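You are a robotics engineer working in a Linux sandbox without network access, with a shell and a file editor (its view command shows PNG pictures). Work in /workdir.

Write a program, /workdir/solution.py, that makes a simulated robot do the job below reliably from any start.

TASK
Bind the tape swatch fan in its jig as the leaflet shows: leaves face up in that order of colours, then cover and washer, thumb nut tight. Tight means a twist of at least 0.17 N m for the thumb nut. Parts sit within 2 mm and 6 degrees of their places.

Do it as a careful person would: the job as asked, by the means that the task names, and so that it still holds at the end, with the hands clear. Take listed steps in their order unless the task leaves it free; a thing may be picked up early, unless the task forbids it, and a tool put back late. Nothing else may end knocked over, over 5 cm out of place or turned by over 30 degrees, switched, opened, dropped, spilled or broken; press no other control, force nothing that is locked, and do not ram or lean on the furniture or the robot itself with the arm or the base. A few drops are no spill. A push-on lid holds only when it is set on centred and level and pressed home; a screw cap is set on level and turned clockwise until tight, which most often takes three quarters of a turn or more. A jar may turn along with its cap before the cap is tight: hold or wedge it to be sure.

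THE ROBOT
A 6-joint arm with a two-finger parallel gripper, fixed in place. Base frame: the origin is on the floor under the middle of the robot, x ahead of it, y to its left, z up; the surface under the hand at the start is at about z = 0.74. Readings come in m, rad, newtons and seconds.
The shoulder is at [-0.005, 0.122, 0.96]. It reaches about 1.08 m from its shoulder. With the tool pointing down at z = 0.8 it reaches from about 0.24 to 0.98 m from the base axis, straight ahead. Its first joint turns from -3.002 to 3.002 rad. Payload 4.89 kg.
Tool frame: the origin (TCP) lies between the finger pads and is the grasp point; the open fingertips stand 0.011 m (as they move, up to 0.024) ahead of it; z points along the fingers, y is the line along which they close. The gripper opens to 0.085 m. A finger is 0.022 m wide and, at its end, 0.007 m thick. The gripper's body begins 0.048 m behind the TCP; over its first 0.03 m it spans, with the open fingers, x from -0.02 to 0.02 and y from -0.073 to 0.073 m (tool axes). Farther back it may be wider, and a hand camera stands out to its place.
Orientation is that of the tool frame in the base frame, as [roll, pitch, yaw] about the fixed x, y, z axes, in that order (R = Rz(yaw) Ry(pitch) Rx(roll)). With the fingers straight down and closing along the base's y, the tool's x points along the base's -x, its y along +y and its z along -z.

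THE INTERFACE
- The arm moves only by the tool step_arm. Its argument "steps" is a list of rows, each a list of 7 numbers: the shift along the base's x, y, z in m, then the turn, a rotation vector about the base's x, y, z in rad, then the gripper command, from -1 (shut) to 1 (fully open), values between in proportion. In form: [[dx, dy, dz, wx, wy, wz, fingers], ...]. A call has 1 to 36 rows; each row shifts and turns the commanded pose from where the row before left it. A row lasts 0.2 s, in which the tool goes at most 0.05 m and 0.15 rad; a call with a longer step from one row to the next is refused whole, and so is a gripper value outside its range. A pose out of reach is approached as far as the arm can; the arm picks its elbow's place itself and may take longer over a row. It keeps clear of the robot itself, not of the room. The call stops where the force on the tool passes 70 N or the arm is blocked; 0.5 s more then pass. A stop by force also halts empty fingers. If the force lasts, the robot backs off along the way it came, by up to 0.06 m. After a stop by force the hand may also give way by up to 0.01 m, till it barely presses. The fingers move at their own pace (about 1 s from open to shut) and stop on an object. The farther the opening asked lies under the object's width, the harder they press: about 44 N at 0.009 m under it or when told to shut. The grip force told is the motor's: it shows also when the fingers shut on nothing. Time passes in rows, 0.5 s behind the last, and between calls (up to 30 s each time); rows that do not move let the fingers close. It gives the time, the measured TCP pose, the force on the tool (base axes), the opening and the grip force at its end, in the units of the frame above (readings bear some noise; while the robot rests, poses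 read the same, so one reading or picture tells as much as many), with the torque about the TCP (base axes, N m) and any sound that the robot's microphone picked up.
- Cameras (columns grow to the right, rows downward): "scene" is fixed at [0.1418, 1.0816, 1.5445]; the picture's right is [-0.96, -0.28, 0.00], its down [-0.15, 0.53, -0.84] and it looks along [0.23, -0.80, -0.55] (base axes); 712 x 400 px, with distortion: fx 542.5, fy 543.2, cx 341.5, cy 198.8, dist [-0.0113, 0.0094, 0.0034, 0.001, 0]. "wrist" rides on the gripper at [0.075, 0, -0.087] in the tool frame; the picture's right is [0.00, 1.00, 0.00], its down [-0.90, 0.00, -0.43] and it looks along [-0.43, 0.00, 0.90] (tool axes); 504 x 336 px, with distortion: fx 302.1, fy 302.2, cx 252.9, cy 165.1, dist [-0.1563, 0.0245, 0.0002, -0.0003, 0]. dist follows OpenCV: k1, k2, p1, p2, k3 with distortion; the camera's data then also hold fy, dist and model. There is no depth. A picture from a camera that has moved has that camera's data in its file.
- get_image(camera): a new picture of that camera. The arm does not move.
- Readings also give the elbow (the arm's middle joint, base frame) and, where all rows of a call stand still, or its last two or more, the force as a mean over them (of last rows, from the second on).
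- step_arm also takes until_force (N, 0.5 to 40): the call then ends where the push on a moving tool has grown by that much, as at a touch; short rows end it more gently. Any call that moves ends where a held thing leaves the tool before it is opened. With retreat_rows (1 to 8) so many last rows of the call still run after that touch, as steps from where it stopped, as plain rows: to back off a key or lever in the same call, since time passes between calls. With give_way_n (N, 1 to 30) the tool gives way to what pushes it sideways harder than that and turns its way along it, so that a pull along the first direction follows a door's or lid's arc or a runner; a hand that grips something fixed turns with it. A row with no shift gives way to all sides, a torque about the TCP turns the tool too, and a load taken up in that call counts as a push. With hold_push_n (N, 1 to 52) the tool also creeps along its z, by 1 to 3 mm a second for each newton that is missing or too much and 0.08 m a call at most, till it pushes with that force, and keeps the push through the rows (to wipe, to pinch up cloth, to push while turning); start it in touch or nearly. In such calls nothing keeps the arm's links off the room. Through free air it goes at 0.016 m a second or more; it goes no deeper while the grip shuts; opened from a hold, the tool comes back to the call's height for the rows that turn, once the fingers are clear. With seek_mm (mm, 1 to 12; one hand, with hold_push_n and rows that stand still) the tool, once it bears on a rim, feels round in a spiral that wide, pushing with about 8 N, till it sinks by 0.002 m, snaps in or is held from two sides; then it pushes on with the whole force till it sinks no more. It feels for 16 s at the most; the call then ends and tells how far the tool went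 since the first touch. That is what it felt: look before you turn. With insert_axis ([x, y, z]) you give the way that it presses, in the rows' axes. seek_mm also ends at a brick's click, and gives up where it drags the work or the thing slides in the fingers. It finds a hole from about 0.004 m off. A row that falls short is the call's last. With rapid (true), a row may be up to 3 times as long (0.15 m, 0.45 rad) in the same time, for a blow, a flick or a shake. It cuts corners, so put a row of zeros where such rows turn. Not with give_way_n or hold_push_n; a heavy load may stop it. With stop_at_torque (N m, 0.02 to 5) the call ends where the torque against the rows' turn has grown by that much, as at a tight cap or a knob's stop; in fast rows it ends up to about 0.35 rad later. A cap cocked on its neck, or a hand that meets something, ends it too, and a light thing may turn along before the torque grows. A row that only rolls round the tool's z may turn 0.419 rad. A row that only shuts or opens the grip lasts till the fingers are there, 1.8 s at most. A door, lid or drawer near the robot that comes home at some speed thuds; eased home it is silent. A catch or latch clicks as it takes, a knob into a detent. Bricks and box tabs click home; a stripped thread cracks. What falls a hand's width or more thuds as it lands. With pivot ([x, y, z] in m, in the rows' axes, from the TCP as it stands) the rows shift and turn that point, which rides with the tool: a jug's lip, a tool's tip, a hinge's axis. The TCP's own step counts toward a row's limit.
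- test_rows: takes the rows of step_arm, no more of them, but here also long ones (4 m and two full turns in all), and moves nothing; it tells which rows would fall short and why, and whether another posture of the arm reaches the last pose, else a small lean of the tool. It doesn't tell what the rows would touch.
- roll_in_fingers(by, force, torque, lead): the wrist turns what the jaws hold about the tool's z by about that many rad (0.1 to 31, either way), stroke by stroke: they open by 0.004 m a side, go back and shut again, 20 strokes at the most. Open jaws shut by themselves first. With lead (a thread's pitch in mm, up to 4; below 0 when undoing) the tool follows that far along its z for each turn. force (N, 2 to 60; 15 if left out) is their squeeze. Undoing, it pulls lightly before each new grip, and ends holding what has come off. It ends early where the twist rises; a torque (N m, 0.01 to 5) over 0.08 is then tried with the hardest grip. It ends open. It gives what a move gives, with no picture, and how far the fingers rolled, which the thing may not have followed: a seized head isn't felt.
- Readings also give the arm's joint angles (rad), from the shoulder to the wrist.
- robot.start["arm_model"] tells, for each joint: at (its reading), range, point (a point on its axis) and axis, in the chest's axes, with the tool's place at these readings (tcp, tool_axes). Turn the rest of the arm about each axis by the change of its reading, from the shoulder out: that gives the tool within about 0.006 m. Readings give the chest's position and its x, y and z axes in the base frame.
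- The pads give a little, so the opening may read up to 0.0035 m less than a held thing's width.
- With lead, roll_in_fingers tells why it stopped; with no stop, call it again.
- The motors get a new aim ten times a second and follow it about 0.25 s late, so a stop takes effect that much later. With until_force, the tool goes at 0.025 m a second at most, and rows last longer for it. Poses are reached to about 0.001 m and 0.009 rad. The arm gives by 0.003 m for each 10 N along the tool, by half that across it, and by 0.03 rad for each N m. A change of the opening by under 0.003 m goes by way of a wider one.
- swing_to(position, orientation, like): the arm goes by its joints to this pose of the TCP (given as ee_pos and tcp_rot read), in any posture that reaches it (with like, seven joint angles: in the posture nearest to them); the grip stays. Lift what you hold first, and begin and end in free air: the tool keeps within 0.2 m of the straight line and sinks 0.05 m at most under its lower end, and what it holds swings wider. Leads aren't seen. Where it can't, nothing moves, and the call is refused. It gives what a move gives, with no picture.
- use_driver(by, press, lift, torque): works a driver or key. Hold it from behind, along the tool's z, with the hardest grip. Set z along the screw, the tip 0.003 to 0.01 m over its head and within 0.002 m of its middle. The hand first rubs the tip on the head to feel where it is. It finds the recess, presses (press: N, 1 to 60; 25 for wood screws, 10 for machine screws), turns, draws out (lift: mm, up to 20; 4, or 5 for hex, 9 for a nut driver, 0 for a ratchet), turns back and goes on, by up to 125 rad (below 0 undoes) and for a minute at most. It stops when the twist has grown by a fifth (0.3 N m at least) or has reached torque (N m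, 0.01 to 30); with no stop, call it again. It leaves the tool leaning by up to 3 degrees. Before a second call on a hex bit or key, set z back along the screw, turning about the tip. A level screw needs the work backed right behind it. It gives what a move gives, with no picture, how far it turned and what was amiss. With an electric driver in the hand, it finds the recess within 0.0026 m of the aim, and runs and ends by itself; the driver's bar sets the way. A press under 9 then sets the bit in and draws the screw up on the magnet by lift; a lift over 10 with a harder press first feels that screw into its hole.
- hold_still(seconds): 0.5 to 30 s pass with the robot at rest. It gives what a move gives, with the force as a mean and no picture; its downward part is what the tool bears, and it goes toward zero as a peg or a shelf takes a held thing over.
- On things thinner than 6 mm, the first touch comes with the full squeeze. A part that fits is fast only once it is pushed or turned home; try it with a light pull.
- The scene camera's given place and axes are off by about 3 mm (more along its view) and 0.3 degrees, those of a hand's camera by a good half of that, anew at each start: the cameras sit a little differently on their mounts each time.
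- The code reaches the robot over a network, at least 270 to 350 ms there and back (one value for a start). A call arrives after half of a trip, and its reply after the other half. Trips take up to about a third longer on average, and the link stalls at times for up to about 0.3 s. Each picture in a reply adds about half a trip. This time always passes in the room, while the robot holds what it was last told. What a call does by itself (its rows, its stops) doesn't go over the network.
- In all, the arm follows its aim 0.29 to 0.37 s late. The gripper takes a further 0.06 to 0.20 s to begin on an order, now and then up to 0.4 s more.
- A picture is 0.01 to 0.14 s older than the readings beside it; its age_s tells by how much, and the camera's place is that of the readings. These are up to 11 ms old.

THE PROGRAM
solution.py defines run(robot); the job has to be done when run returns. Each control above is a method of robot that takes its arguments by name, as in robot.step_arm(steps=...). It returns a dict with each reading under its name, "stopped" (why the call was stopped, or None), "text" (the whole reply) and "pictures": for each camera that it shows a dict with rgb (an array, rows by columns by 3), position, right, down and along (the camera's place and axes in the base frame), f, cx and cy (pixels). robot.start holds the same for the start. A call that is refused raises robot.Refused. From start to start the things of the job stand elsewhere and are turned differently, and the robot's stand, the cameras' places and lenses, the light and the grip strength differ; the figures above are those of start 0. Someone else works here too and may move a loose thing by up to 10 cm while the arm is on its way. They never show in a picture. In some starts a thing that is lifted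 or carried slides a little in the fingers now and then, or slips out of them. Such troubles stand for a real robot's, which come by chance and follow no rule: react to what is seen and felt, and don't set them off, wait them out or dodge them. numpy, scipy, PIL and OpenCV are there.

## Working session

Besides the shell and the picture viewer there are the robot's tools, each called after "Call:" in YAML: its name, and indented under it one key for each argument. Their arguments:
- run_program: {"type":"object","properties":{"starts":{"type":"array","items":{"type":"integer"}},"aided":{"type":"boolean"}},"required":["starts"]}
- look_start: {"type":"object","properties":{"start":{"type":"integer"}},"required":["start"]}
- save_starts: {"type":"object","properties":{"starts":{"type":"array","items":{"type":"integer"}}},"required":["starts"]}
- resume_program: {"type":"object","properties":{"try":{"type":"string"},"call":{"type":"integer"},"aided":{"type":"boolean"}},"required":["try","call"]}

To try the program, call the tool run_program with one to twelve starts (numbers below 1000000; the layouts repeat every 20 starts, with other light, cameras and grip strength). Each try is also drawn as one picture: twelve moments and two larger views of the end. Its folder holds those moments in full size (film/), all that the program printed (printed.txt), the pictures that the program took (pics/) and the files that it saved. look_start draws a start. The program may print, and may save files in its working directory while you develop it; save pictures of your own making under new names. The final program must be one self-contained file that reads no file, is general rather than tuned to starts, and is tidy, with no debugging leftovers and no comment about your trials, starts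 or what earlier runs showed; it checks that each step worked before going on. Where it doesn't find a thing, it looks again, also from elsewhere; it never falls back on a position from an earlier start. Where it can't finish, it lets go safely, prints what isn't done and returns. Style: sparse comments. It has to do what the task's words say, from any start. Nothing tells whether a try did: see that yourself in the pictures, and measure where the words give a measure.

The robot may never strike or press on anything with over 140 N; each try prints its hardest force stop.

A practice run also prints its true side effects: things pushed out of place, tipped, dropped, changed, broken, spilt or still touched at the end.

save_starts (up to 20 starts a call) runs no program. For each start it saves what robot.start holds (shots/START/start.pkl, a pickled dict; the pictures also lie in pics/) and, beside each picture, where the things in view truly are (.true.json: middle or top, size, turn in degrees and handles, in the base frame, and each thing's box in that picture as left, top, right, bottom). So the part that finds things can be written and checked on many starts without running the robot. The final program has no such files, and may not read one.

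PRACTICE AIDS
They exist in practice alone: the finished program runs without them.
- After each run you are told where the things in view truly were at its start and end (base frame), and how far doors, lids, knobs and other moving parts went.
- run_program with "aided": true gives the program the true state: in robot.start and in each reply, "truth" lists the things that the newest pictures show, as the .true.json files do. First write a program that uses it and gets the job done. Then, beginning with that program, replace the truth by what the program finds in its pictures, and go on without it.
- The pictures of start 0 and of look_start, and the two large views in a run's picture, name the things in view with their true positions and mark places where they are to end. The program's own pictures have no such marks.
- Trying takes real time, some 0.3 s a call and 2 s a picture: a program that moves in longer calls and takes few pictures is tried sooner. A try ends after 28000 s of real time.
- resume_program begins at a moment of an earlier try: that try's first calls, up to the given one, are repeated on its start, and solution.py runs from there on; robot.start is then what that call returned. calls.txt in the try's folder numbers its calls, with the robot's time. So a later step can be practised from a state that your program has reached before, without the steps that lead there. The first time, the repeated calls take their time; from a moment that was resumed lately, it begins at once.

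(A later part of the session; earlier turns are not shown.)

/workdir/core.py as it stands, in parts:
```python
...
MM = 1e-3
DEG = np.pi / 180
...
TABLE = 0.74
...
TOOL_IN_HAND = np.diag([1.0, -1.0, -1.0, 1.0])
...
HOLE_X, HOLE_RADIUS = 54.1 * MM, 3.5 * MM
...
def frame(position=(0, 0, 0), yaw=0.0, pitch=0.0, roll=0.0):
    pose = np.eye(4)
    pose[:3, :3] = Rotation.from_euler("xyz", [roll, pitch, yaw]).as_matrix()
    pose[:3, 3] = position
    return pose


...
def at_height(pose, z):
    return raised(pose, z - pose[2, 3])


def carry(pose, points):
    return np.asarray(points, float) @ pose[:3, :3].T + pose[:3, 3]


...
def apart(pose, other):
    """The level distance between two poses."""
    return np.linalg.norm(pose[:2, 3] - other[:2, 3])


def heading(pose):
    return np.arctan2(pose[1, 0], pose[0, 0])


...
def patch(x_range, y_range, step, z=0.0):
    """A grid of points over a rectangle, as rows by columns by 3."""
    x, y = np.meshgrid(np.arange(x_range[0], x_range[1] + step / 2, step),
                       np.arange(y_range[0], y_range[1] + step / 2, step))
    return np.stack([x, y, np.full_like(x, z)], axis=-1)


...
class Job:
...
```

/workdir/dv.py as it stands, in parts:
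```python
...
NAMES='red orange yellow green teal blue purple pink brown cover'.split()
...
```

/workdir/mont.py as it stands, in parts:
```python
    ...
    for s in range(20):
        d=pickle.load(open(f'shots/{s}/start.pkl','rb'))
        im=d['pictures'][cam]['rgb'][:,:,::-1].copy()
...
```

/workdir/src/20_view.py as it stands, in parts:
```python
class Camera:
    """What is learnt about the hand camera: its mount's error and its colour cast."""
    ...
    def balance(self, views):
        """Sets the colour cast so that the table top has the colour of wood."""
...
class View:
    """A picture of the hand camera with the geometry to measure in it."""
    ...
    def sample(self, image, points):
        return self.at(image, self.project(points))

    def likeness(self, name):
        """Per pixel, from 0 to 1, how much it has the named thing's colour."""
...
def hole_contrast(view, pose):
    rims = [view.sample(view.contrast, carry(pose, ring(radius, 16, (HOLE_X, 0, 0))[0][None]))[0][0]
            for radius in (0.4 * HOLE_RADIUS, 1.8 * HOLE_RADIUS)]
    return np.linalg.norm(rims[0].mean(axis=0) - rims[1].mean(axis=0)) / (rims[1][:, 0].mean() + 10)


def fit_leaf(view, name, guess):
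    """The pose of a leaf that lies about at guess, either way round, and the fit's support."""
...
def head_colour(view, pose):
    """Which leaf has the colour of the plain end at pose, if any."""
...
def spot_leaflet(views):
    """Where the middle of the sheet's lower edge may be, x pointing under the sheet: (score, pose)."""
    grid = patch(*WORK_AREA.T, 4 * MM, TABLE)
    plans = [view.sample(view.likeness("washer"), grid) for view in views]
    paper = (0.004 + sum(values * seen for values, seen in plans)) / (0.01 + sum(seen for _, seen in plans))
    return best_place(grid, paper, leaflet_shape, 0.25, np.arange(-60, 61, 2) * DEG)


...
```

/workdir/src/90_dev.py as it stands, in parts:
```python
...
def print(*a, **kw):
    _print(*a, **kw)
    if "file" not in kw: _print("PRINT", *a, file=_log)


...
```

Call:
run_program:
  starts: [1000,2345,7702,13577,24689,50011,88813,123458,400007,777715]
  aided: false

```text
start 1000: the program ran to its end; ended at 1002 s after 414 calls; force stops 0; side effects: none; picture: runs/031_start1000/film.png
truly, at the start (base frame, m): swatch leaf middle [0.547, -0.198, 0.753], turned -90.0 degrees; swatch leaf middle [0.436, 0.266, 0.753], turned -82.0 degrees; swatch leaf middle [0.62, -0.193, 0.753], turned -86.0 degrees; swatch leaf middle [0.507, 0.278, 0.753], turned -84.0 degrees; swatch leaf middle [0.328, -0.204, 0.753], turned -88.0 degrees; swatch leaf middle [0.579, 0.291, 0.753], turned -80.0 degrees; swatch leaf middle [0.401, -0.199, 0.753], turned -90.0 degrees; swatch leaf middle [0.362, 0.262, 0.753], turned -82.0 degrees; swatch leaf middle [0.474, -0.203, 0.753], turned -86.0 degrees; front cover middle [0.653, 0.295, 0.754], turned -82.0 degrees; nylon washer middle [0.401, 0.031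, 0.763], turned 88.0 degrees; thumb nut middle [0.327, -0.025, 0.746], turned 51.0 degrees; drying rest middle [0.508, 0.274, 0.746], turned -82.0 degrees; back board middle [0.508, 0.005, 0.772], turned -90.0 degrees
truly, at the end (base frame, m): swatch leaf middle [0.508, 0.005, 0.756], turned -90.0 degrees; swatch leaf middle [0.509, 0.005, 0.759], turned -90.0 degrees; swatch leaf middle [0.508, 0.005, 0.762], turned -90.0 degrees; swatch leaf middle [0.508, 0.005, 0.765], turned -90.0 degrees; swatch leaf middle [0.509, 0.005, 0.768], turned -90.0 degrees; swatch leaf middle [0.509, 0.005, 0.771], turned -90.0 degrees; swatch leaf middle [0.509, 0.005, 0.774], turned -90.0 degrees; swatch leaf middle [0.509, 0.005, 0.777], turned -90.0 degrees; swatch leaf middle [0.509, 0.005, 0.78], turned -90.0 degrees; front cover middle [0.509, 0.005, 0.784], turned -90.0 degrees; thumb nut middle [0.509, 0.059, 0.794], turned -75.0 degrees; back board middle [0.508, 0.005, 0.772], turned -90.0 degrees; peg block middle [0.401, -0.001, 0.753], turned -92.0 degrees; drying rest middle [0.508, 0.274, 0.746], turned -82.0 degrees; leaflet middle [0.774, -0.053, 0.873], turned -93.0 degrees; drying rest middle [0.474, -0.205, 0.746], turned -88.0 degrees
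Trying again: the fingers missed the nut.
The swatch fan is bound.

start 2345: the program ran to its end; ended at 898 s after 377 calls; force stops 0; side effects: none; picture: runs/031_start2345/film.png
truly, at the start (base frame, m): swatch leaf middle [0.637, -0.299, 0.753], turned -86.0 degrees; swatch leaf middle [0.614, 0.153, 0.753], turned -82.0 degrees; swatch leaf middle [0.709, -0.288, 0.753], turned -82.0 degrees; swatch leaf middle [0.685, 0.167, 0.753], turned -84.0 degrees; swatch leaf middle [0.419, -0.32, 0.753], turned -84.0 degrees; swatch leaf middle [0.757, 0.18, 0.753], turned -80.0 degrees; swatch leaf middle [0.492, -0.31, 0.753], turned -86.0 degrees; swatch leaf middle [0.541, 0.148, 0.753], turned -82.0 degrees; swatch leaf middle [0.565, -0.309, 0.753], turned -82.0 degrees; front cover middle [0.83, 0.185, 0.754], turned -82.0 degrees; nylon washer middle [0.494, 0.004, 0.763], turned 91.0 degrees; thumb nut middle [0.618, 0.01, 0.752], turned -111.0 degrees; peg block middle [0.495, -0.028, 0.753], turned -89.0 degrees; back board middle [0.608, -0.095, 0.772], turned -90.0 degrees; drying rest middle [0.686, 0.162, 0.746], turned -82.0 degrees; leaflet middle [0.886, -0.173, 0.873], turned -90.0 degrees
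truly, at the end (base frame, m): swatch leaf middle [0.609, -0.095, 0.756], turned -90.0 degrees; swatch leaf middle [0.608, -0.096, 0.759], turned -90.0 degrees; swatch leaf middle [0.608, -0.096, 0.762], turned -90.0 degrees; swatch leaf middle [0.609, -0.095, 0.765], turned -90.0 degrees; swatch leaf middle [0.608, -0.095, 0.768], turned -90.0 degrees; swatch leaf middle [0.608, -0.096, 0.771], turned -90.0 degrees; swatch leaf middle [0.608, -0.096, 0.774], turned -90.0 degrees; swatch leaf middle [0.608, -0.096, 0.777], turned -90.0 degrees; swatch leaf middle [0.609, -0.096, 0.78], turned -90.0 degrees; front cover middle [0.608, -0.096, 0.784], turned -90.0 degrees; thumb nut middle [0.608, -0.041, 0.794], turned -158.0 degrees; back board middle [0.608, -0.095, 0.772], turned -90.0 degrees; peg block middle [0.495, -0.028, 0.753], turned -89.0 degrees; drying rest middle [0.686, 0.162, 0.746], turned -82.0 degrees; leaflet middle [0.886, -0.173, 0.873], turned -90.0 degrees; drying rest middle [0.565, -0.311, 0.746], turned -84.0 degrees
The swatch fan is bound.

start 7702: the program ran to its end; ended at 849 s after 363 calls; force stops 0; side effects: none; picture: runs/031_start7702/film.png
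truly, at the start (base frame, m): swatch leaf middle [0.53, -0.44, 0.753], turned -114.0 degrees; swatch leaf middle [0.421, 0.109, 0.753], turned -71.0 degrees; swatch leaf middle [0.599, -0.464, 0.753], turned -110.0 degrees; swatch leaf middle [0.49, 0.135, 0.753], turned -73.0 degrees; swatch leaf middle [0.326, -0.359, 0.753], turned -112.0 degrees; swatch leaf middle [0.558, 0.162, 0.753], turned -69.0 degrees; swatch leaf middle [0.395, -0.383, 0.753], turned -114.0 degrees; swatch leaf middle [0.35, 0.091, 0.753], turned -71.0 degrees; swatch leaf middle [0.461, -0.416, 0.753], turned -110.0 degrees; front cover middle [0.629, 0.18, 0.754], turned -71.0 degrees; nylon washer middle [0.397, -0.087, 0.763], turned 96.0 degrees; thumb nut middle [0.335, -0.222, 0.746], turned 120.0 degrees; drying rest middle [0.46, -0.418, 0.746], turned -112.0 degrees; peg block middle [0.4, -0.118, 0.753], turned -84.0 degrees; back board middle [0.508, -0.145, 0.772], turned -90.0 degrees
truly, at the end (base frame, m): swatch leaf middle [0.508, -0.145, 0.756], turned -89.0 degrees; swatch leaf middle [0.508, -0.145, 0.759], turned -89.0 degrees; swatch leaf middle [0.508, -0.145, 0.762], turned -89.0 degrees; swatch leaf middle [0.508, -0.145, 0.765], turned -89.0 degrees; swatch leaf middle [0.508, -0.145, 0.768], turned -89.0 degrees; swatch leaf middle [0.508, -0.145, 0.771], turned -89.0 degrees; swatch leaf middle [0.508, -0.145, 0.774], turned -89.0 degrees; swatch leaf middle [0.508, -0.145, 0.777], turned -89.0 degrees; swatch leaf middle [0.508, -0.145, 0.78], turned -89.0 degrees; front cover middle [0.508, -0.145, 0.784], turned -89.0 degrees; thumb nut middle [0.508, -0.091, 0.794], turned 97.0 degrees; back board middle [0.508, -0.145, 0.772], turned -90.0 degrees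; peg block middle [0.401, -0.118, 0.753], turned -84.0 degrees; drying rest middle [0.491, 0.131, 0.746], turned -71.0 degrees; leaflet middle [0.773, -0.238, 0.873], turned -91.0 degrees; drying rest middle [0.46, -0.418, 0.746], turned -112.0 degrees
The swatch fan is bound.

start 13577: the program ran to its end; ended at 985 s after 443 calls; force stops 0; side effects: none; picture: runs/031_start13577/film.png
truly, at the start (base frame, m): swatch leaf middle [0.73, -0.292, 0.753], turned -87.0 degrees; swatch leaf middle [0.598, 0.2, 0.753], turned -109.0 degrees; swatch leaf middle [0.803, -0.283, 0.753], turned -83.0 degrees; swatch leaf middle [0.669, 0.179, 0.753], turned -111.0 degrees; swatch leaf middle [0.512, -0.31, 0.753], turned -85.0 degrees; swatch leaf middle [0.739, 0.159, 0.753], turned -107.0 degrees; swatch leaf middle [0.585, -0.301, 0.753], turned -87.0 degrees; swatch leaf middle [0.531, 0.229, 0.753], turned -109.0 degrees; swatch leaf middle [0.658, -0.301, 0.753], turned -83.0 degrees; front cover middle [0.806, 0.13, 0.754], turned -109.0 degrees; nylon washer middle [0.535, -0.094, 0.763], turned 109.0 degrees; thumb nut middle [0.485, 0.092, 0.746], turned 109.0 degrees; peg block middle [0.545, -0.125, 0.753], turned -71.0 degrees; drying rest middle [0.658, -0.303, 0.746], turned -85.0 degrees
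truly, at the end (base frame, m): swatch leaf middle [0.708, -0.095, 0.756], turned -90.0 degrees; swatch leaf middle [0.708, -0.095, 0.759], turned -89.0 degrees; swatch leaf middle [0.708, -0.095, 0.762], turned -90.0 degrees; swatch leaf middle [0.708, -0.095, 0.765], turned -90.0 degrees; swatch leaf middle [0.708, -0.095, 0.768], turned -90.0 degrees; swatch leaf middle [0.708, -0.096, 0.771], turned -90.0 degrees; swatch leaf middle [0.708, -0.096, 0.774], turned -90.0 degrees; swatch leaf middle [0.708, -0.095, 0.777], turned -90.0 degrees; swatch leaf middle [0.708, -0.095, 0.78], turned -90.0 degrees; front cover middle [0.708, -0.095, 0.784], turned -90.0 degrees; thumb nut middle [0.708, -0.041, 0.794], turned 65.0 degrees; back board middle [0.708, -0.095, 0.772], turned -90.0 degrees; peg block middle [0.545, -0.125, 0.753], turned -71.0 degrees; drying rest middle [0.667, 0.175, 0.746], turned -109.0 degrees; leaflet middle [0.971, -0.138, 0.873], turned -92.0 degrees; drying rest middle [0.658, -0.303, 0.746], turned -85.0 degrees
The swatch fan is bound.

start 24689: the program ran to its end; ended at 984 s after 407 calls; force stops 0; side effects: none; picture: runs/031_start24689/film.png
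truly, at the start (base frame, m): swatch leaf middle [0.596, -0.262, 0.753], turned -84.0 degrees; swatch leaf middle [0.436, 0.224, 0.753], turned -92.0 degrees; swatch leaf middle [0.668, -0.249, 0.753], turned -80.0 degrees; swatch leaf middle [0.509, 0.224, 0.753], turned -94.0 degrees; swatch leaf middle [0.379, -0.293, 0.753], turned -82.0 degrees; swatch leaf middle [0.582, 0.223, 0.753], turned -90.0 degrees; swatch leaf middle [0.451, -0.28, 0.753], turned -84.0 degrees; swatch leaf middle [0.363, 0.233, 0.753], turned -92.0 degrees; swatch leaf middle [0.524, -0.275, 0.753], turned -80.0 degrees; front cover middle [0.655, 0.214, 0.754], turned -92.0 degrees; nylon washer middle [0.457, 0.065, 0.763], turned 72.0 degrees; thumb nut middle [0.691, 0.063, 0.746], turned 163.0 degrees; drying rest middle [0.509, 0.219, 0.746], turned -92.0 degrees; peg block middle [0.448, 0.035, 0.753], turned -108.0 degrees; back board middle [0.558, -0.045, 0.772], turned -90.0 degrees
truly, at the end (base frame, m): swatch leaf middle [0.558, -0.046, 0.756], turned -90.0 degrees; swatch leaf middle [0.558, -0.046, 0.759], turned -90.0 degrees; swatch leaf middle [0.558, -0.045, 0.762], turned -90.0 degrees; swatch leaf middle [0.558, -0.046, 0.765], turned -89.0 degrees; swatch leaf middle [0.558, -0.046, 0.768], turned -89.0 degrees; swatch leaf middle [0.558, -0.045, 0.771], turned -90.0 degrees; swatch leaf middle [0.558, -0.045, 0.774], turned -90.0 degrees; swatch leaf middle [0.558, -0.045, 0.777], turned -90.0 degrees; swatch leaf middle [0.558, -0.045, 0.78], turned -90.0 degrees; front cover middle [0.558, -0.045, 0.784], turned -90.0 degrees; thumb nut middle [0.558, 0.009, 0.794], turned 174.0 degrees; back board middle [0.558, -0.045, 0.772], turned -90.0 degrees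; peg block middle [0.448, 0.035, 0.753], turned -108.0 degrees; drying rest middle [0.509, 0.219, 0.746], turned -92.0 degrees; leaflet middle [0.831, -0.017, 0.873], turned -91.0 degrees; drying rest middle [0.525, -0.277, 0.746], turned -82.0 degrees
The swatch fan is bound.

start 50011: the program ran to its end; ended at 867 s after 395 calls; force stops 0; side effects: none; picture: runs/031_start50011/film.png
truly, at the start (base frame, m): swatch leaf middle [0.587, -0.378, 0.753], turned -116.0 degrees; swatch leaf middle [0.432, 0.119, 0.753], turned -91.0 degrees; swatch leaf middle [0.655, -0.405, 0.753], turned -112.0 degrees; swatch leaf middle [0.505, 0.121, 0.753], turned -93.0 degrees; swatch leaf middle [0.387, -0.289, 0.753], turned -114.0 degrees; swatch leaf middle [0.578, 0.123, 0.753], turned -89.0 degrees; swatch leaf middle [0.455, -0.316, 0.753], turned -116.0 degrees; swatch leaf middle [0.359, 0.125, 0.753], turned -91.0 degrees; swatch leaf middle [0.519, -0.351, 0.753], turned -112.0 degrees; front cover middle [0.651, 0.117, 0.754], turned -91.0 degrees; nylon washer middle [0.394, -0.065, 0.763], turned 100.0 degrees; thumb nut middle [0.473, -0.005, 0.746], turned 17.0 degrees; drying rest middle [0.519, -0.353, 0.746], turned -114.0 degrees; peg block middle [0.4, -0.096, 0.753], turned -80.0 degrees; back board middle [0.558, -0.095, 0.772], turned -90.0 degrees; leaflet middle [0.824, -0.167, 0.873], turned -89.0 degrees
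truly, at the end (base frame, m): swatch leaf middle [0.558, -0.095, 0.756], turned -90.0 degrees; swatch leaf middle [0.558, -0.095, 0.759], turned -90.0 degrees; swatch leaf middle [0.558, -0.096, 0.762], turned -90.0 degrees; swatch leaf middle [0.558, -0.096, 0.765], turned -90.0 degrees; swatch leaf middle [0.558, -0.095, 0.768], turned -90.0 degrees; swatch leaf middle [0.559, -0.095, 0.771], turned -90.0 degrees; swatch leaf middle [0.558, -0.095, 0.774], turned -90.0 degrees; swatch leaf middle [0.558, -0.095, 0.777], turned -90.0 degrees; swatch leaf middle [0.559, -0.095, 0.78], turned -90.0 degrees; front cover middle [0.559, -0.095, 0.784], turned -90.0 degrees; thumb nut middle [0.558, -0.041, 0.794], turned -4.0 degrees; back board middle [0.558, -0.095, 0.772], turned -90.0 degrees; peg block middle [0.4, -0.096, 0.753], turned -80.0 degrees; drying rest middle [0.505, 0.116, 0.746], turned -91.0 degrees; leaflet middle [0.824, -0.167, 0.873], turned -89.0 degrees; drying rest middle [0.519, -0.353, 0.746], turned -114.0 degrees
The swatch fan is bound.

start 88813: the program ran to its end; ended at 538 s after 282 calls; force stops 0; side effects: none; picture: runs/031_start88813/film.png
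truly, at the start (base frame, m): swatch leaf middle [0.699, -0.43, 0.753], turned -92.0 degrees; swatch leaf middle [0.554, -0.007, 0.753], turned -72.0 degrees; swatch leaf middle [0.772, -0.427, 0.753], turned -88.0 degrees; swatch leaf middle [0.622, 0.018, 0.753], turned -74.0 degrees; swatch leaf middle [0.48, -0.43, 0.753], turned -90.0 degrees; swatch leaf middle [0.691, 0.044, 0.753], turned -70.0 degrees; swatch leaf middle [0.553, -0.427, 0.753], turned -92.0 degrees; swatch leaf middle [0.483, -0.025, 0.753], turned -72.0 degrees; swatch leaf middle [0.626, -0.433, 0.753], turned -88.0 degrees; front cover middle [0.762, 0.061, 0.754], turned -72.0 degrees; nylon washer middle [0.525, -0.185, 0.763], turned 69.0 degrees; thumb nut middle [0.437, -0.411, 0.746], turned -88.0 degrees; drying rest middle [0.624, 0.014, 0.746], turned -72.0 degrees
truly, at the end (base frame, m): swatch leaf middle [0.659, -0.195, 0.756], turned -90.0 degrees; swatch leaf middle [0.659, -0.195, 0.759], turned -90.0 degrees; swatch leaf middle [0.659, -0.195, 0.762], turned -90.0 degrees; swatch leaf middle [0.659, -0.195, 0.765], turned -90.0 degrees; swatch leaf middle [0.659, -0.195, 0.768], turned -90.0 degrees; swatch leaf middle [0.658, -0.195, 0.771], turned -90.0 degrees; swatch leaf middle [0.659, -0.195, 0.774], turned -90.0 degrees; swatch leaf middle [0.658, -0.195, 0.777], turned -90.0 degrees; swatch leaf middle [0.626, -0.433, 0.753], turned -88.0 degrees; front cover middle [0.762, 0.061, 0.754], turned -72.0 degrees; nylon washer middle [0.525, -0.185, 0.763], turned 69.0 degrees; thumb nut middle [0.437, -0.411, 0.746], turned -88.0 degrees; drying rest middle [0.626, -0.435, 0.746], turned -90.0 degrees; back board middle [0.658, -0.195, 0.772], turned -90.0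 degrees; peg block middle [0.514, -0.214, 0.753], turned -111.0 degrees; leaflet middle [0.923, -0.205, 0.873], turned -91.0 degrees
Not finished: the brown is nowhere to be seen. Not in place: brown, cover, washer, nut.

start 123458: the program ran to its end; ended at 897 s after 389 calls; force stops 0; side effects: none; picture: runs/031_start123458/film.png
truly, at the start (base frame, m): swatch leaf middle [0.652, -0.268, 0.753], turned -87.0 degrees; swatch leaf middle [0.491, 0.237, 0.753], turned -84.0 degrees; swatch leaf middle [0.724, -0.259, 0.753], turned -83.0 degrees; swatch leaf middle [0.564, 0.248, 0.753], turned -86.0 degrees; swatch leaf middle [0.434, -0.288, 0.753], turned -85.0 degrees; swatch leaf middle [0.636, 0.259, 0.753], turned -82.0 degrees; swatch leaf middle [0.506, -0.278, 0.753], turned -87.0 degrees; swatch leaf middle [0.418, 0.235, 0.753], turned -84.0 degrees; swatch leaf middle [0.579, -0.278, 0.753], turned -83.0 degrees; front cover middle [0.709, 0.26, 0.754], turned -84.0 degrees; nylon washer middle [0.478, -0.052, 0.763], turned 67.0 degrees; thumb nut middle [0.724, 0.061, 0.746], turned 76.0 degrees; drying rest middle [0.564, 0.243, 0.746], turned -84.0 degrees; back board middle [0.608, 0.005, 0.772], turned -90.0 degrees
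truly, at the end (base frame, m): swatch leaf middle [0.608, 0.005, 0.756], turned -90.0 degrees; swatch leaf middle [0.608, 0.005, 0.759], turned -90.0 degrees; swatch leaf middle [0.608, 0.005, 0.762], turned -90.0 degrees; swatch leaf middle [0.608, 0.005, 0.765], turned -90.0 degrees; swatch leaf middle [0.608, 0.005, 0.768], turned -89.0 degrees; swatch leaf middle [0.608, 0.005, 0.771], turned -89.0 degrees; swatch leaf middle [0.608, 0.005, 0.774], turned -89.0 degrees; swatch leaf middle [0.608, 0.005, 0.777], turned -89.0 degrees; swatch leaf middle [0.608, 0.005, 0.78], turned -89.0 degrees; front cover middle [0.608, 0.005, 0.784], turned -89.0 degrees; thumb nut middle [0.607, 0.059, 0.794], turned 49.0 degrees; back board middle [0.608, 0.005, 0.772], turned -90.0 degrees; drying rest middle [0.564, 0.243, 0.746], turned -84.0 degrees; peg block middle [0.465, -0.081, 0.753], turned -112.0 degrees; leaflet middle [0.873, 0.004, 0.873], turned -90.0 degrees; drying rest middle [0.58, -0.28, 0.746], turned -85.0 degrees
The swatch fan is bound.

start 400007: the program ran to its end; ended at 921 s after 389 calls; force stops 0; side effects: none; picture: runs/031_start400007/film.png
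truly, at the start (base frame, m): swatch leaf middle [0.532, -0.33, 0.753], turned -108.0 degrees; swatch leaf middle [0.392, 0.214, 0.753], turned -85.0 degrees; swatch leaf middle [0.603, -0.347, 0.753], turned -104.0 degrees; swatch leaf middle [0.465, 0.223, 0.753], turned -87.0 degrees; swatch leaf middle [0.321, -0.269, 0.753], turned -106.0 degrees; swatch leaf middle [0.537, 0.232, 0.753], turned -83.0 degrees; swatch leaf middle [0.392, -0.287, 0.753], turned -108.0 degrees; swatch leaf middle [0.319, 0.214, 0.753], turned -85.0 degrees; swatch leaf middle [0.461, -0.313, 0.753], turned -104.0 degrees; front cover middle [0.611, 0.232, 0.754], turned -85.0 degrees; nylon washer middle [0.341, 0.024, 0.763], turned 92.0 degrees; thumb nut middle [0.622, -0.107, 0.746], turned 110.0 degrees; leaflet middle [0.777, -0.037, 0.873], turned -89.0 degrees; back board middle [0.508, -0.045, 0.772], turned -90.0 degrees; drying rest middle [0.465, 0.218, 0.746], turned -85.0 degrees; peg block middle [0.342, -0.008, 0.753], turned -88.0 degrees
truly, at the end (base frame, m): swatch leaf middle [0.509, -0.045, 0.756], turned -90.0 degrees; swatch leaf middle [0.508, -0.045, 0.759], turned -90.0 degrees; swatch leaf middle [0.508, -0.045, 0.762], turned -90.0 degrees; swatch leaf middle [0.508, -0.045, 0.765], turned -90.0 degrees; swatch leaf middle [0.508, -0.045, 0.768], turned -90.0 degrees; swatch leaf middle [0.509, -0.045, 0.771], turned -90.0 degrees; swatch leaf middle [0.508, -0.045, 0.774], turned -90.0 degrees; swatch leaf middle [0.508, -0.045, 0.777], turned -90.0 degrees; swatch leaf middle [0.508, -0.045, 0.78], turned -90.0 degrees; front cover middle [0.508, -0.045, 0.784], turned -90.0 degrees; thumb nut middle [0.508, 0.009, 0.794], turned 84.0 degrees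; back board middle [0.508, -0.045, 0.772], turned -90.0 degrees; peg block middle [0.342, -0.008, 0.753], turned -88.0 degrees; drying rest middle [0.465, 0.218, 0.746], turned -85.0 degrees; leaflet middle [0.777, -0.037, 0.873], turned -89.0 degrees; drying rest middle [0.46, -0.314, 0.746], turned -106.0 degrees
The swatch fan is bound.

start 777715: the program ran to its end; ended at 989 s after 420 calls; force stops 0; side effects: none; picture: runs/031_start777715/film.png
truly, at the start (base frame, m): swatch leaf middle [0.759, -0.263, 0.753], turned -111.0 degrees; swatch leaf middle [0.497, 0.286, 0.753], turned -92.0 degrees; swatch leaf middle [0.829, -0.284, 0.753], turned -107.0 degrees; swatch leaf middle [0.57, 0.287, 0.753], turned -94.0 degrees; swatch leaf middle [0.553, -0.191, 0.753], turned -109.0 degrees; swatch leaf middle [0.643, 0.288, 0.753], turned -90.0 degrees; swatch leaf middle [0.623, -0.212, 0.753], turned -111.0 degrees; swatch leaf middle [0.424, 0.295, 0.753], turned -92.0 degrees; swatch leaf middle [0.689, -0.242, 0.753], turned -107.0 degrees; front cover middle [0.716, 0.279, 0.754], turned -92.0 degrees; nylon washer middle [0.462, 0.025, 0.763], turned 102.0 degrees; thumb nut middle [0.722, 0.146, 0.746], turned 68.0 degrees; back board middle [0.608, 0.005, 0.772], turned -90.0 degrees; leaflet middle [0.874, 0.091, 0.873], turned -88.0 degrees; peg block middle [0.469, -0.007, 0.753], turned -78.0 degrees; drying rest middle [0.57, 0.282, 0.746], turned -92.0 degrees
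truly, at the end (base frame, m): swatch leaf middle [0.608, 0.006, 0.756], turned -90.0 degrees; swatch leaf middle [0.608, 0.006, 0.759], turned -90.0 degrees; swatch leaf middle [0.608, 0.006, 0.762], turned -90.0 degrees; swatch leaf middle [0.608, 0.005, 0.765], turned -90.0 degrees; swatch leaf middle [0.608, 0.005, 0.768], turned -90.0 degrees; swatch leaf middle [0.608, 0.006, 0.771], turned -90.0 degrees; swatch leaf middle [0.608, 0.006, 0.774], turned -90.0 degrees; swatch leaf middle [0.608, 0.006, 0.777], turned -90.0 degrees; swatch leaf middle [0.608, 0.006, 0.78], turned -90.0 degrees; front cover middle [0.608, 0.006, 0.784], turned -90.0 degrees; thumb nut middle [0.608, 0.06, 0.794], turned 73.0 degrees; back board middle [0.608, 0.006, 0.772], turned -90.0 degrees; peg block middle [0.468, -0.007, 0.753], turned -77.0 degrees; leaflet middle [0.874, 0.091, 0.873], turned -88.0 degrees; drying rest middle [0.57, 0.282, 0.746], turned -92.0 degrees; drying rest middle [0.689, -0.243, 0.746], turned -109.0 degrees
The swatch fan is bound.
```

```bash
cd /workdir; ls runs/031_start88813/pics/*.png | wc -l; cat runs/031_start88813/pics/$(ls runs/031_start88813/pics | grep json | tail -1) | tr -d ' \n' | cut -c1-700; echo; python3 - <<'EOF'
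import glob
from PIL import Image, ImageDraw
fs=sorted(glob.glob('runs/031_start88813/pics/*_wrist.png')); print([f.split('/')[-1][:3] for f in fs])
fs=fs[-16:]
W,H=300,200
im=Image.new('RGB',(W*4,H*4))
for k,f in enumerate(fs):
    t=Image.open(f).convert('RGB').resize((W,H)); ImageDraw.Draw(t).text((3,3),f.split('/')[-1][:3],fill=(255,0,0))
    im.paste(t,((k%4)*W,(k//4)*H))
im.save('v/check88.png')
EOF
cat dv.py | head -40
```

```text
56
{"position":[0.6238,-0.3587,0.9265],"right":[0.9994,0.0332,-0.0018],"down":[0.0308,-0.9027,0.4292],"along":[0.0127,-0.429,-0.9032],"f":302.1,"cx":252.9,"cy":165.1,"fy":302.2,"dist":[-0.1563,0.0245,0.0002,-0.0003,0],"model":"radial","age_s":0.041}

['000', '002', '005', '007', '009', '012', '015', '017', '020', '022', '025', '027', '029', '032', '035', '045', '061', '068', '080', '095', '103', '112', '121', '128', '138', '153', '160', '170', '186', '193', '202', '214', '222', '229', '240', '253', '260', '272', '280', '286', '289', '291', '293', '295', '297', '299', '302', '304', '306', '308', '310', '312', '314', '317', '319']
import glob, pickle, time, sys
from core import *
np.set_printoptions(precision=2,suppress=True,linewidth=200)
NAMES='red orange yellow green teal blue purple pink brown cover'.split()
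def rec(f): return pickle.load(open(f,'rb'))
def mkview(r,cam):
    if isinstance(r,str): r=rec(r)
    a=r['arm']; v=View(r['pictures']['wrist'],cam,frame(a['ee_pos'],*a['tcp_rot'][::-1]),a['finger_gap']); v.truth=tr(r.get('truth',[])); return v
def tr(things):
    T={t['name'].split()[-1]:t for t in things if t['name']!='swatch leaf'}
    L=[t for t in things if t['name']=='swatch leaf']
    if len(L)==9: T.update(zip(NAMES,L))
    return T
def grid(ims, cols, out='v/a.png', gamma=1.0):
    H=max(i.shape[0] for i in ims); W=max(i.shape[1] for i in ims)
    ims=[cv2.copyMakeBorder(np.ascontiguousarray(i),0,H-i.shape[0],0,W-i.shape[1],0) for i in ims]
    while len(ims)%cols: ims.append(np.zeros_like(ims[0]))
    g=np.vstack([np.hstack(ims[i:i+cols]) for i in range(0,len(ims),cols)])
    cv2.imwrite(out,(255*(np.clip(g,0,255)/255.)**gamma).astype(np.uint8)[:,:,::-1])
def draw(v,pts,crop=None,scale=3,col=(0,255,0)):
    px=v.project(pts); c=px.mean(0).round().astype(int) if crop else None
    im=cv2.resize(v.rgb,None,fx=scale,fy=scale,interpolation=cv2.INTER_CUBIC)
    for p in (px+0.5)*scale-0.5: cv2.circle(im,tuple(np.clip(p,-999,9999).round().astype(int)),1,col,-1)
    if crop: im=cv2.getRectSubPix(im,(int(crop[0]*scale),int(crop[1]*scale)),(float(c[0]*scale),float(c[1]*scale)))
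    return im
FULL=[d for d in sorted(glob.glob('runs/010_*')) if glob.glob(d+'/nut2.pkl')]
OLD=sorted(glob.glob('runs/008_*'))
def setup(d):
    cam=Camera(); sv=[mkview(f,cam) for f in sorted(glob.glob(d+'/sv?.pkl'))]; cam.balance(sv)
    js=[mkview(f,cam) for f in sorted(glob.glob(d+'/jig?.pkl'))]
    if not js: return cam,sv,None,js
    t=js[0].truth['board']; jig,n=calibrate(cam,js,frame([*t["centre"][:2],0.755],np.pi/2),(3*MM,0.3*DEG)); cam.n=n
    return cam,sv,jig,js
def pv(d,n):
    r=rec(f'{d}/p{n:03d}.pkl'); cam=Camera(); cam.mount=r['mount']; cam.cast=r['cast']; v=mkview(r,cam); return v
def pics(d,ns,cols=3,gamma=0.8,scale=1):
    grid([cv2.putText(cv2.resize(pv(d,n).rgb,None,fx=scale,fy=scale),str(n),(4,18),0,0.6,(255,0,0),2) for n in ns],cols,gamma=gamma)
```

View /workdir/v/check88.png

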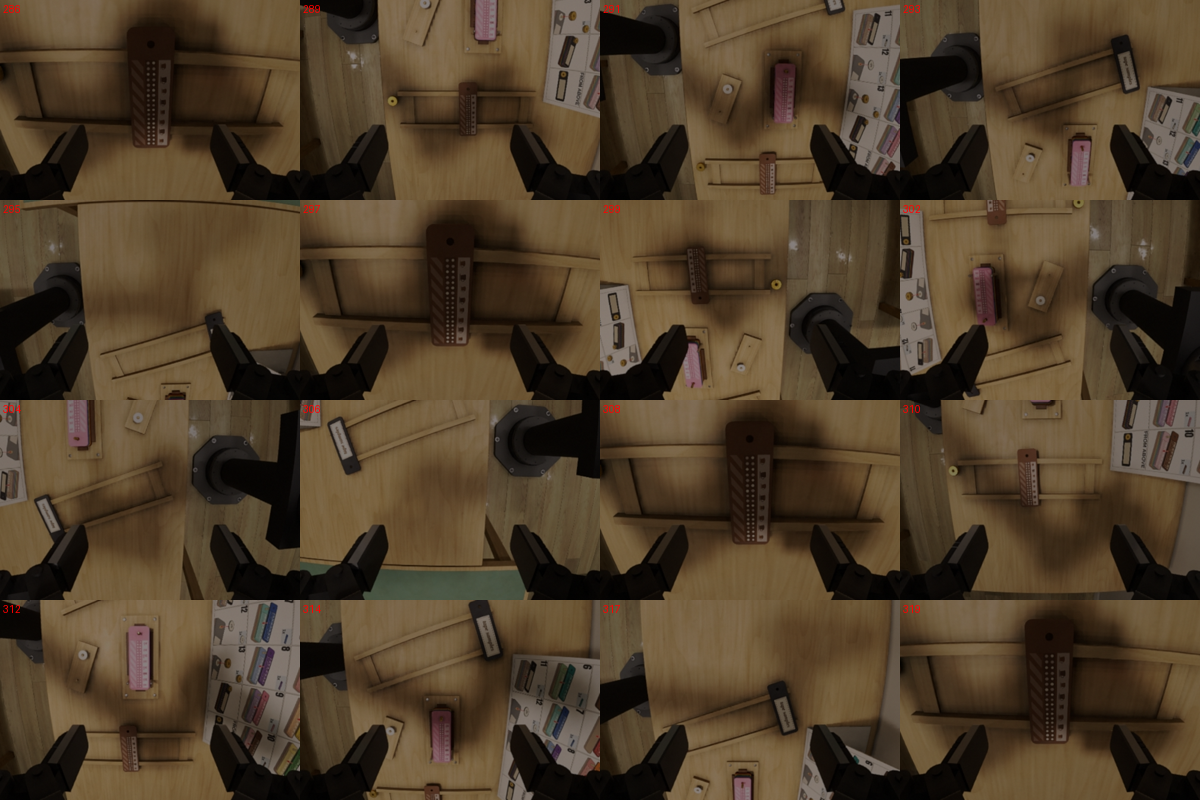

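```bash
cd /workdir && cat > rp.py <<'EOF'
from dv import *
import json
from PIL import Image
_c=np.array([[0,1,0],[-0.90,0,-0.43],[-0.43,0,0.90]],float); _c/=np.linalg.norm(_c,axis=1)[:,None]
CAM_IN_TOOL=np.eye(4); CAM_IN_TOOL[:3,:3]=_c.T; CAM_IN_TOOL[:3,3]=[0.075,0,-0.087]
def load(f,cam,gap=0.085,fx=None):
    j=json.load(open(f[:-3]+'json')); j['rgb']=np.array(Image.open(f).convert('RGB'))
    if fx: j['rgb']=fx(j['rgb'])
    g=frame(j['position']); u,_,vt=np.linalg.svd(np.column_stack([j[k] for k in('right','down','along')])); g[:3,:3]=u@vt
    v=View(j,cam,g@np.linalg.inv(CAM_IN_TOOL),gap); v.f=f; return v
def files(d): return sorted(glob.glob(d+'/pics/*_wrist.png'))[1:]
class R: start={}
def start(d,fx=None):
    job=Job(R); cam=job.arm.camera; fs=files(d)
    sv=[load(f,cam,fx=fx) for f in fs[:4]]; cam.balance(sv); job.bench.leaflet=spot_leaflet(sv)[1]
    return job,cam,sv,fs
EOF
cat > t22.py <<'EOF'
from rp import *
d='runs/031_start88813'
job,cam,sv,fs=start(d); print(cam.cast); job.bench.post=np.array([0.658,-0.141,0.797])
cam.mount=np.full(6,1e-9)
for n in ('286','297','308','319'):
    v=load(f'{d}/pics/{n}_wrist.png',cam); guess=frame((0.626,-0.433,0.7545),92*DEG)
    pose,sup=fit_leaf(v,'brown',guess)
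    head=patch((47*MM,64*MM),(8*MM,17*MM),2*MM)
    print(n,pose[:3,3]*1e3,round(heading(pose)/DEG,1),round(sup,2),head_colour(v,pose),'hole',round(hole_contrast(v,pose),2),'chroma',np.median(v.sample(v.chroma,carry(pose,head))[0].reshape(-1,2),0),'rgb',np.median(v.sample(v.rgb,carry(pose,head))[0].reshape(-1,3),0), 'like',v.sample(v.likeness('brown'),carry(pose,head))[0].mean().round(2))
for d in sorted(glob.glob('runs/029_*')+glob.glob('runs/03[01]_*')):
    print(d.split('start')[1], int(np.median([np.median(np.array(Image.open(f).convert('RGB'))[:200]) for f in files(d)[:4]])), end='; ')
EOF
python3 t22.py
```

```text
[ 0.04 -0.03]
286 [ 626.02 -431.34  745.57] 90.9 0.52 orange hole 0.44 chroma [ 0.6  -0.69] rgb [28.75 15.    6.91] like 0.02
297 [ 625.86 -430.77  746.04] 91.0 0.54 orange hole 0.5 chroma [ 0.6  -0.68] rgb [30.05 15.91  7.09] like 0.02
308 [ 624.53 -431.25  754.96] 92.0 0.76 orange hole 0.77 chroma [ 0.58 -0.68] rgb [30.61 16.09  7.53] like 0.05
319 [ 625.81 -430.92  745.41] 91.0 0.5 orange hole 0.54 chroma [ 0.6  -0.69] rgb [28.98 14.9   6.77] like 0.02
40 153; 41 144; 42 158; 43 125; 44 117; 45 145; 46 141; 47 125; 48 132; 49 148; 50 143; 51 126; 52 144; 53 129; 54 140; 55 177; 56 117; 57 123; 58 130; 59 123; 1000 148; 123458 152; 13577 151; 2345 138; 24689 168; 400007 127; 50011 102; 7702 176; 777715 158; 88813 67; 
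```

```bash
cd /workdir && cat > ds.py <<'EOF'
# dataset of (file, kind, name, pose) from the unaided runs
from rp import *
from multiprocessing import Pool
def one(d):
    job,cam,sv,fs=start(d); out=[]
    hands=[]
    for f in fs:
        j=json.load(open(f[:-3]+'json')); g=frame(j['position']); u,_,vt=np.linalg.svd(np.column_stack([j[k] for k in('right','down','along')])); g[:3,:3]=u@vt
        hands.append(g@np.linalg.inv(CAM_IN_TOOL)@TOOL_IN_HAND)
    first=next(i for i in range(8,len(fs)) if all(abs(hands[i-k][2,3]-0.832)<0.003 for k in (1,2,3)))
    post=hands[first-1]@np.array([5*MM,0,0,1]); jig=frame([*post[:2],0.7545],heading(hands[first-1]))@frame((-HOLE_X,0,0))
    near=[apart(h,jig)<0.045 for h in hands]; k=0; i=first
    while i<len(fs) and k<10:
        while i<len(fs) and not near[i]: i+=1
        if i>=len(fs): 
            h=hands[-1]; out.append((fs[-1],'rack',NAMES[k],at_height(frame(h[:3,3],heading(h)),0.7545))); break
        h=hands[i-1]; out.append((fs[i-1],'rack',NAMES[k],at_height(frame(h[:3,3],heading(h)),0.7545)))
        h=hands[i]; out.append((fs[i],'held',NAMES[k],at_height(jig,0.797+0.016)))
        while i<len(fs) and near[i] and not (k==9 and abs(hands[i][2,3]-0.832)<0.003 and i>0 and hands[i-1][2,3]>0.845): i+=1
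        out.append((fs[i-1],'seat',NAMES[k],at_height(jig,0.7545+0.003*(k+1)+0.001*(k==9)))); k+=1
    return dict(d=d,jig=jig,post=np.r_[post[:2],0.797],items=out,first=first,after=i,hands=hands)
if __name__=='__main__':
    D=Pool(8).map(one,sorted(glob.glob('runs/029_*')+glob.glob('runs/03[01]_*'))); pickle.dump(D,open('ds.pkl','wb'))
    print([len(x['items']) for x in D])
EOF
nproc; python3 ds.py; cat > t23.py <<'EOF'
from rp import *
D=pickle.load(open('ds.pkl','rb')); rows=[]
head=np.concatenate([patch((50*MM,60*MM),b,2*MM) for b in ((-15*MM,-8*MM),(8*MM,15*MM))])
for x in D:
    job,cam,sv,fs=start(x['d'])
    area=patch((0.45,0.75),(-0.5,0.3),5*MM,TABLE)
    w=np.concatenate([a[s] for a,s in (v.sample(v.rgb,area) for v in sv)]); w=np.median(w,0)
    for f,kind,name,pose in x['items']:
        v=load(f,cam); rows.append((x['d'],kind,name,np.median(v.sample(v.rgb,carry(pose,head))[0].reshape(-1,3),0),w))
pickle.dump(rows,open('heads.pkl','wb'))
EOF
python3 t23.py; cat > t24.py <<'EOF'
from dv import *
rows=pickle.load(open('heads.pkl','rb'))
def ch(v,o,h=0.2):
    l=np.log(v+o)-h*np.log(1-v/265); return l[...,[0,2]]-l[...,1:2]
for o in (1,8,14,20):
    print('offset',o)
    W=np.array([ch(r[4],o) for r in rows]); wm=np.median(W,0)
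    for n in NAMES:
        R=[r for r in rows if r[2]==n]; c=np.array([ch(r[3],o)-ch(r[4],o)+wm for r in R]); L=np.log([r[3].mean() for r in R]); m=np.median(c,0)
        print(f'  {n:7s}',m,'rms',np.sqrt(((c-m)**2).mean(0)),'max',round(np.linalg.norm(c-m,axis=1).max(),2),'slope',np.polyfit(L,c,1)[0], 'L',np.exp(np.percentile(L,[0,50,100])).round() if o==1 else '')
    print('  wood',wm)
EOF
python3 t24.py
```

```text
2
[30, 30, 30, 30, 30, 30, 30, 30, 30, 30, 30, 30, 30, 30, 30, 30, 30, 30, 30, 30, 30, 30, 30, 30, 30, 30, 30, 30, 30, 25]
offset 1
  red     [ 1.08 -0.17] rms [0.07 0.05] max 0.41 slope [-0.19  0.15] L [19. 49. 84.]
  orange  [ 0.67 -0.98] rms [0.04 0.11] max 0.44 slope [0.03 0.33] L [ 29.  71. 120.]
  yellow  [ 0.26 -1.29] rms [0.03 0.1 ] max 0.51 slope [-0.01  0.28] L [ 30.  83. 160.]
  green   [-0.51 -0.73] rms [0.03 0.07] max 0.32 slope [-0.01  0.19] L [17. 51. 90.]
  teal    [-0.91 -0.07] rms [0.05 0.03] max 0.25 slope [0.14 0.07] L [17. 53. 86.]
  blue    [-0.35  0.52] rms [0.03 0.04] max 0.1 slope [0.02 0.06] L [19. 55. 99.]
  purple  [0.38 0.57] rms [0.04 0.04] max 0.23 slope [-0.13 -0.  ] L [21. 56. 89.]
  pink    [0.57 0.08] rms [0.04 0.03] max 0.11 slope [0.01 0.08] L [ 32.  91. 157.]
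  brown   [ 0.41 -0.43] rms [0.04 0.06] max 0.3 slope [-0.11  0.23] L [17. 43. 65.]
  cover   [ 0.04 -0.07] rms [0.03 0.04] max 0.15 slope [-0.05  0.11] L [14. 29. 58.]
  wood [ 0.24 -0.43]
offset 8
  red     [ 0.96 -0.13] rms [0.04 0.03] max 0.15 slope [-0.03  0.1 ] L 
  orange  [ 0.63 -0.84] rms [0.04 0.04] max 0.16 slope [0.08 0.11] L 
  yellow  [ 0.24 -1.14] rms [0.03 0.04] max 0.13 slope [0.01 0.04] L 
  green   [-0.45 -0.64] rms [0.03 0.03] max 0.12 slope [-0.07  0.07] L 
  teal    [-0.78 -0.06] rms [0.03 0.03] max 0.09 slope [-0.03  0.08] L 
  blue    [-0.3   0.47] rms [0.03 0.05] max 0.13 slope [-0.03  0.12] L 
  purple  [0.34 0.51] rms [0.03 0.04] max 0.13 slope [-0.06  0.09] L 
  pink    [0.54 0.08] rms [0.04 0.03] max 0.12 slope [0.05 0.09] L 
  brown   [ 0.36 -0.35] rms [0.03 0.04] max 0.15 slope [-0.05  0.12] L 
  cover   [ 0.04 -0.05] rms [0.03 0.04] max 0.11 slope [-0.04  0.08] L 
  wood [ 0.24 -0.41]
offset 14
  red     [ 0.87 -0.12] rms [0.04 0.03] max 0.15 slope [0.05 0.08] L 
  orange  [ 0.59 -0.75] rms [0.05 0.03] max 0.13 slope [0.1  0.02] L 
  yellow  [ 0.23 -1.04] rms [0.03 0.03] max 0.11 slope [ 0.01 -0.06] L 
  green   [-0.41 -0.59] rms [0.04 0.02] max 0.1 slope [-0.1   0.02] L 
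  teal    [-0.7  -0.05] rms [0.04 0.03] max 0.12 slope [-0.1   0.08] L 
  blue    [-0.27  0.44] rms [0.03 0.05] max 0.14 slope [-0.06  0.15] L 
  purple  [0.31 0.46] rms [0.03 0.05] max 0.14 slope [-0.03  0.14] L 
  pink    [0.51 0.08] rms [0.04 0.04] max 0.13 slope [0.07 0.1 ] L 
  brown   [ 0.33 -0.31] rms [0.03 0.03] max 0.11 slope [-0.03  0.08] L 
  cover   [ 0.03 -0.04] rms [0.03 0.03] max 0.1 slope [-0.03  0.07] L 
  wood [ 0.23 -0.39]
offset 20
  red     [ 0.8 -0.1] rms [0.04 0.03] max 0.17 slope [0.09 0.08] L 
  orange  [ 0.56 -0.69] rms [0.05 0.03] max 0.14 slope [ 0.12 -0.03] L 
  yellow  [ 0.22 -0.96] rms [0.03 0.04] max 0.14 slope [ 0.02 -0.12] L 
  green   [-0.38 -0.55] rms [0.04 0.02] max 0.12 slope [-0.12 -0.02] L 
  teal    [-0.64 -0.05] rms [0.05 0.03] max 0.15 slope [-0.15  0.08] L 
  blue    [-0.24  0.41] rms [0.03 0.06] max 0.15 slope [-0.07  0.17] L 
  purple  [0.28 0.43] rms [0.03 0.05] max 0.15 slope [-0.01  0.17] L 
  pink    [0.48 0.07] rms [0.04 0.04] max 0.14 slope [0.09 0.11] L 
  brown   [ 0.3  -0.28] rms [0.02 0.03] max 0.09 slope [-0.01  0.06] L 
  cover   [ 0.03 -0.04] rms [0.03 0.03] max 0.08 slope [-0.03  0.07] L 
  wood [ 0.22 -0.38]
```

Call:
save_starts:
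  starts: [60,61,62,63,64,65,66,67,68,69,70,71,72,73,74,75,76,77,78,79]

```text
shots/60: start.pkl, pics/000_scene.true.json, pics/000_wrist.true.json
shots/61: start.pkl, pics/000_scene.true.json, pics/000_wrist.true.json
shots/62: start.pkl, pics/000_scene.true.json, pics/000_wrist.true.json
shots/63: start.pkl, pics/000_scene.true.json, pics/000_wrist.true.json
shots/64: start.pkl, pics/000_scene.true.json, pics/000_wrist.true.json
shots/65: start.pkl, pics/000_scene.true.json, pics/000_wrist.true.json
shots/66: start.pkl, pics/000_scene.true.json, pics/000_wrist.true.json
shots/67: start.pkl, pics/000_scene.true.json, pics/000_wrist.true.json
shots/68: start.pkl, pics/000_scene.true.json, pics/000_wrist.true.json
shots/69: start.pkl, pics/000_scene.true.json, pics/000_wrist.true.json
shots/70: start.pkl, pics/000_scene.true.json, pics/000_wrist.true.json
shots/71: start.pkl, pics/000_scene.true.json, pics/000_wrist.true.json
shots/72: start.pkl, pics/000_scene.true.json, pics/000_wrist.true.json
shots/73: start.pkl, pics/000_scene.true.json, pics/000_wrist.true.json
shots/74: start.pkl, pics/000_scene.true.json, pics/000_wrist.true.json
shots/75: start.pkl, pics/000_scene.true.json, pics/000_wrist.true.json
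shots/76: start.pkl, pics/000_scene.true.json, pics/000_wrist.true.json
shots/77: start.pkl, pics/000_scene.true.json, pics/000_wrist.true.json
shots/78: start.pkl, pics/000_scene.true.json, pics/000_wrist.true.json
shots/79: start.pkl, pics/000_scene.true.json, pics/000_wrist.true.json
```

Call:
save_starts:
  starts: [80,81,82,83,84,85,86,87,88,89,90,91,92,93,94,95,96,97,98,99]

```text
shots/80: start.pkl, pics/000_scene.true.json, pics/000_wrist.true.json
shots/81: start.pkl, pics/000_scene.true.json, pics/000_wrist.true.json
shots/82: start.pkl, pics/000_scene.true.json, pics/000_wrist.true.json
shots/83: start.pkl, pics/000_scene.true.json, pics/000_wrist.true.json
shots/84: start.pkl, pics/000_scene.true.json, pics/000_wrist.true.json
shots/85: start.pkl, pics/000_scene.true.json, pics/000_wrist.true.json
shots/86: start.pkl, pics/000_scene.true.json, pics/000_wrist.true.json
shots/87: start.pkl, pics/000_scene.true.json, pics/000_wrist.true.json
shots/88: start.pkl, pics/000_scene.true.json, pics/000_wrist.true.json
shots/89: start.pkl, pics/000_scene.true.json, pics/000_wrist.true.json
shots/90: start.pkl, pics/000_scene.true.json, pics/000_wrist.true.json
shots/91: start.pkl, pics/000_scene.true.json, pics/000_wrist.true.json
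shots/92: start.pkl, pics/000_scene.true.json, pics/000_wrist.true.json
shots/93: start.pkl, pics/000_scene.true.json, pics/000_wrist.true.json
shots/94: start.pkl, pics/000_scene.true.json, pics/000_wrist.true.json
shots/95: start.pkl, pics/000_scene.true.json, pics/000_wrist.true.json
shots/96: start.pkl, pics/000_scene.true.json, pics/000_wrist.true.json
shots/97: start.pkl, pics/000_scene.true.json, pics/000_wrist.true.json
shots/98: start.pkl, pics/000_scene.true.json, pics/000_wrist.true.json
shots/99: start.pkl, pics/000_scene.true.json, pics/000_wrist.true.json
```

Call:
save_starts:
  starts: [100,101,102,103,104,105,106,107,108,109,110,111,112,113,114,115,116,117,118,88813]

```text
shots/100: start.pkl, pics/000_scene.true.json, pics/000_wrist.true.json
shots/101: start.pkl, pics/000_scene.true.json, pics/000_wrist.true.json
shots/102: start.pkl, pics/000_scene.true.json, pics/000_wrist.true.json
shots/103: start.pkl, pics/000_scene.true.json, pics/000_wrist.true.json
shots/104: start.pkl, pics/000_scene.true.json, pics/000_wrist.true.json
shots/105: start.pkl, pics/000_scene.true.json, pics/000_wrist.true.json
shots/106: start.pkl, pics/000_scene.true.json, pics/000_wrist.true.json
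shots/107: start.pkl, pics/000_scene.true.json, pics/000_wrist.true.json
shots/108: start.pkl, pics/000_scene.true.json, pics/000_wrist.true.json
shots/109: start.pkl, pics/000_scene.true.json, pics/000_wrist.true.json
shots/110: start.pkl, pics/000_scene.true.json, pics/000_wrist.true.json
shots/111: start.pkl, pics/000_scene.true.json, pics/000_wrist.true.json
shots/112: start.pkl, pics/000_scene.true.json, pics/000_wrist.true.json
shots/113: start.pkl, pics/000_scene.true.json, pics/000_wrist.true.json
shots/114: start.pkl, pics/000_scene.true.json, pics/000_wrist.true.json
shots/115: start.pkl, pics/000_scene.true.json, pics/000_wrist.true.json
shots/116: start.pkl, pics/000_scene.true.json, pics/000_wrist.true.json
shots/117: start.pkl, pics/000_scene.true.json, pics/000_wrist.true.json
shots/118: start.pkl, pics/000_scene.true.json, pics/000_wrist.true.json
shots/88813: start.pkl, pics/000_scene.true.json, pics/000_wrist.true.json
```

```bash
cd /workdir && cat > t25.py <<'EOF'
from rp import *
import os
out=[]
for s in sorted(os.listdir('shots'),key=int):
    st=pickle.load(open(f'shots/{s}/start.pkl','rb')); cam=Camera()
    v=View(st['pictures']['wrist'],cam,frame(st['ee_pos'],*st['tcp_rot'][::-1]),st['finger_gap'])
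    a,m=v.sample(v.rgb,patch((0.5,0.85),(-0.5,0.45),5*MM,TABLE))
    if m.sum()<200: continue
    w=np.median(a[m],0); g=v.rgb.mean(2); hp=g-cv2.GaussianBlur(g,(0,0),1.0); n,_=v.sample(hp,patch((0.5,0.85),(-0.5,0.45),5*MM,TABLE))
    gr=np.hypot(cv2.Sobel(g,-1,1,0),cv2.Sobel(g,-1,0,1))/8; g2=cv2.GaussianBlur(g,(0,0),1.5); gr2=np.hypot(cv2.Sobel(g2,-1,1,0),cv2.Sobel(g2,-1,0,1))/8
    out.append((int(s),round(w.mean()),round(float(np.log((w[0]+11)/(w[2]+11))),2),round(float(np.median(np.abs(n[m]))),2),round(float(np.percentile(gr,99.5)/np.percentile(gr2,99.5)),2)))
print(len(out))
for k,n in ((1,'light'),(2,'warmth'),(3,'noise'),(4,'sharp')):
    o=sorted(out,key=lambda r:r[k]); print(n,[(r[0],r[k]) for r in o[:7]],'med',o[len(o)//2][k],[(r[0],r[k]) for r in o[-5:]])
EOF
python3 t25.py
```

```text
80
light [(88813, 85), (10, 129), (15, 129), (73, 136), (78, 136), (65, 139), (4, 141)] med 164 [(100, 195), (108, 196), (64, 202), (102, 207), (79, 216)]
warmth [(107, 0.25), (96, 0.4), (66, 0.41), (68, 0.42), (79, 0.42), (13, 0.43), (2, 0.45)] med 0.54 [(6, 0.63), (78, 0.63), (83, 0.63), (12, 0.65), (10, 0.68)]
noise [(88813, 0.51), (71, 0.58), (70, 0.63), (11, 0.67), (13, 0.7), (15, 0.71), (61, 0.71)] med 0.87 [(108, 1.47), (14, 1.49), (12, 1.6), (88, 3.48), (93, 3.63)]
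sharp [(84, 1.5), (118, 1.52), (61, 1.53), (112, 1.55), (15, 1.57), (101, 1.57), (102, 1.57)] med 1.87 [(3, 2.13), (73, 2.14), (90, 2.2), (80, 2.21), (63, 2.23)]
```

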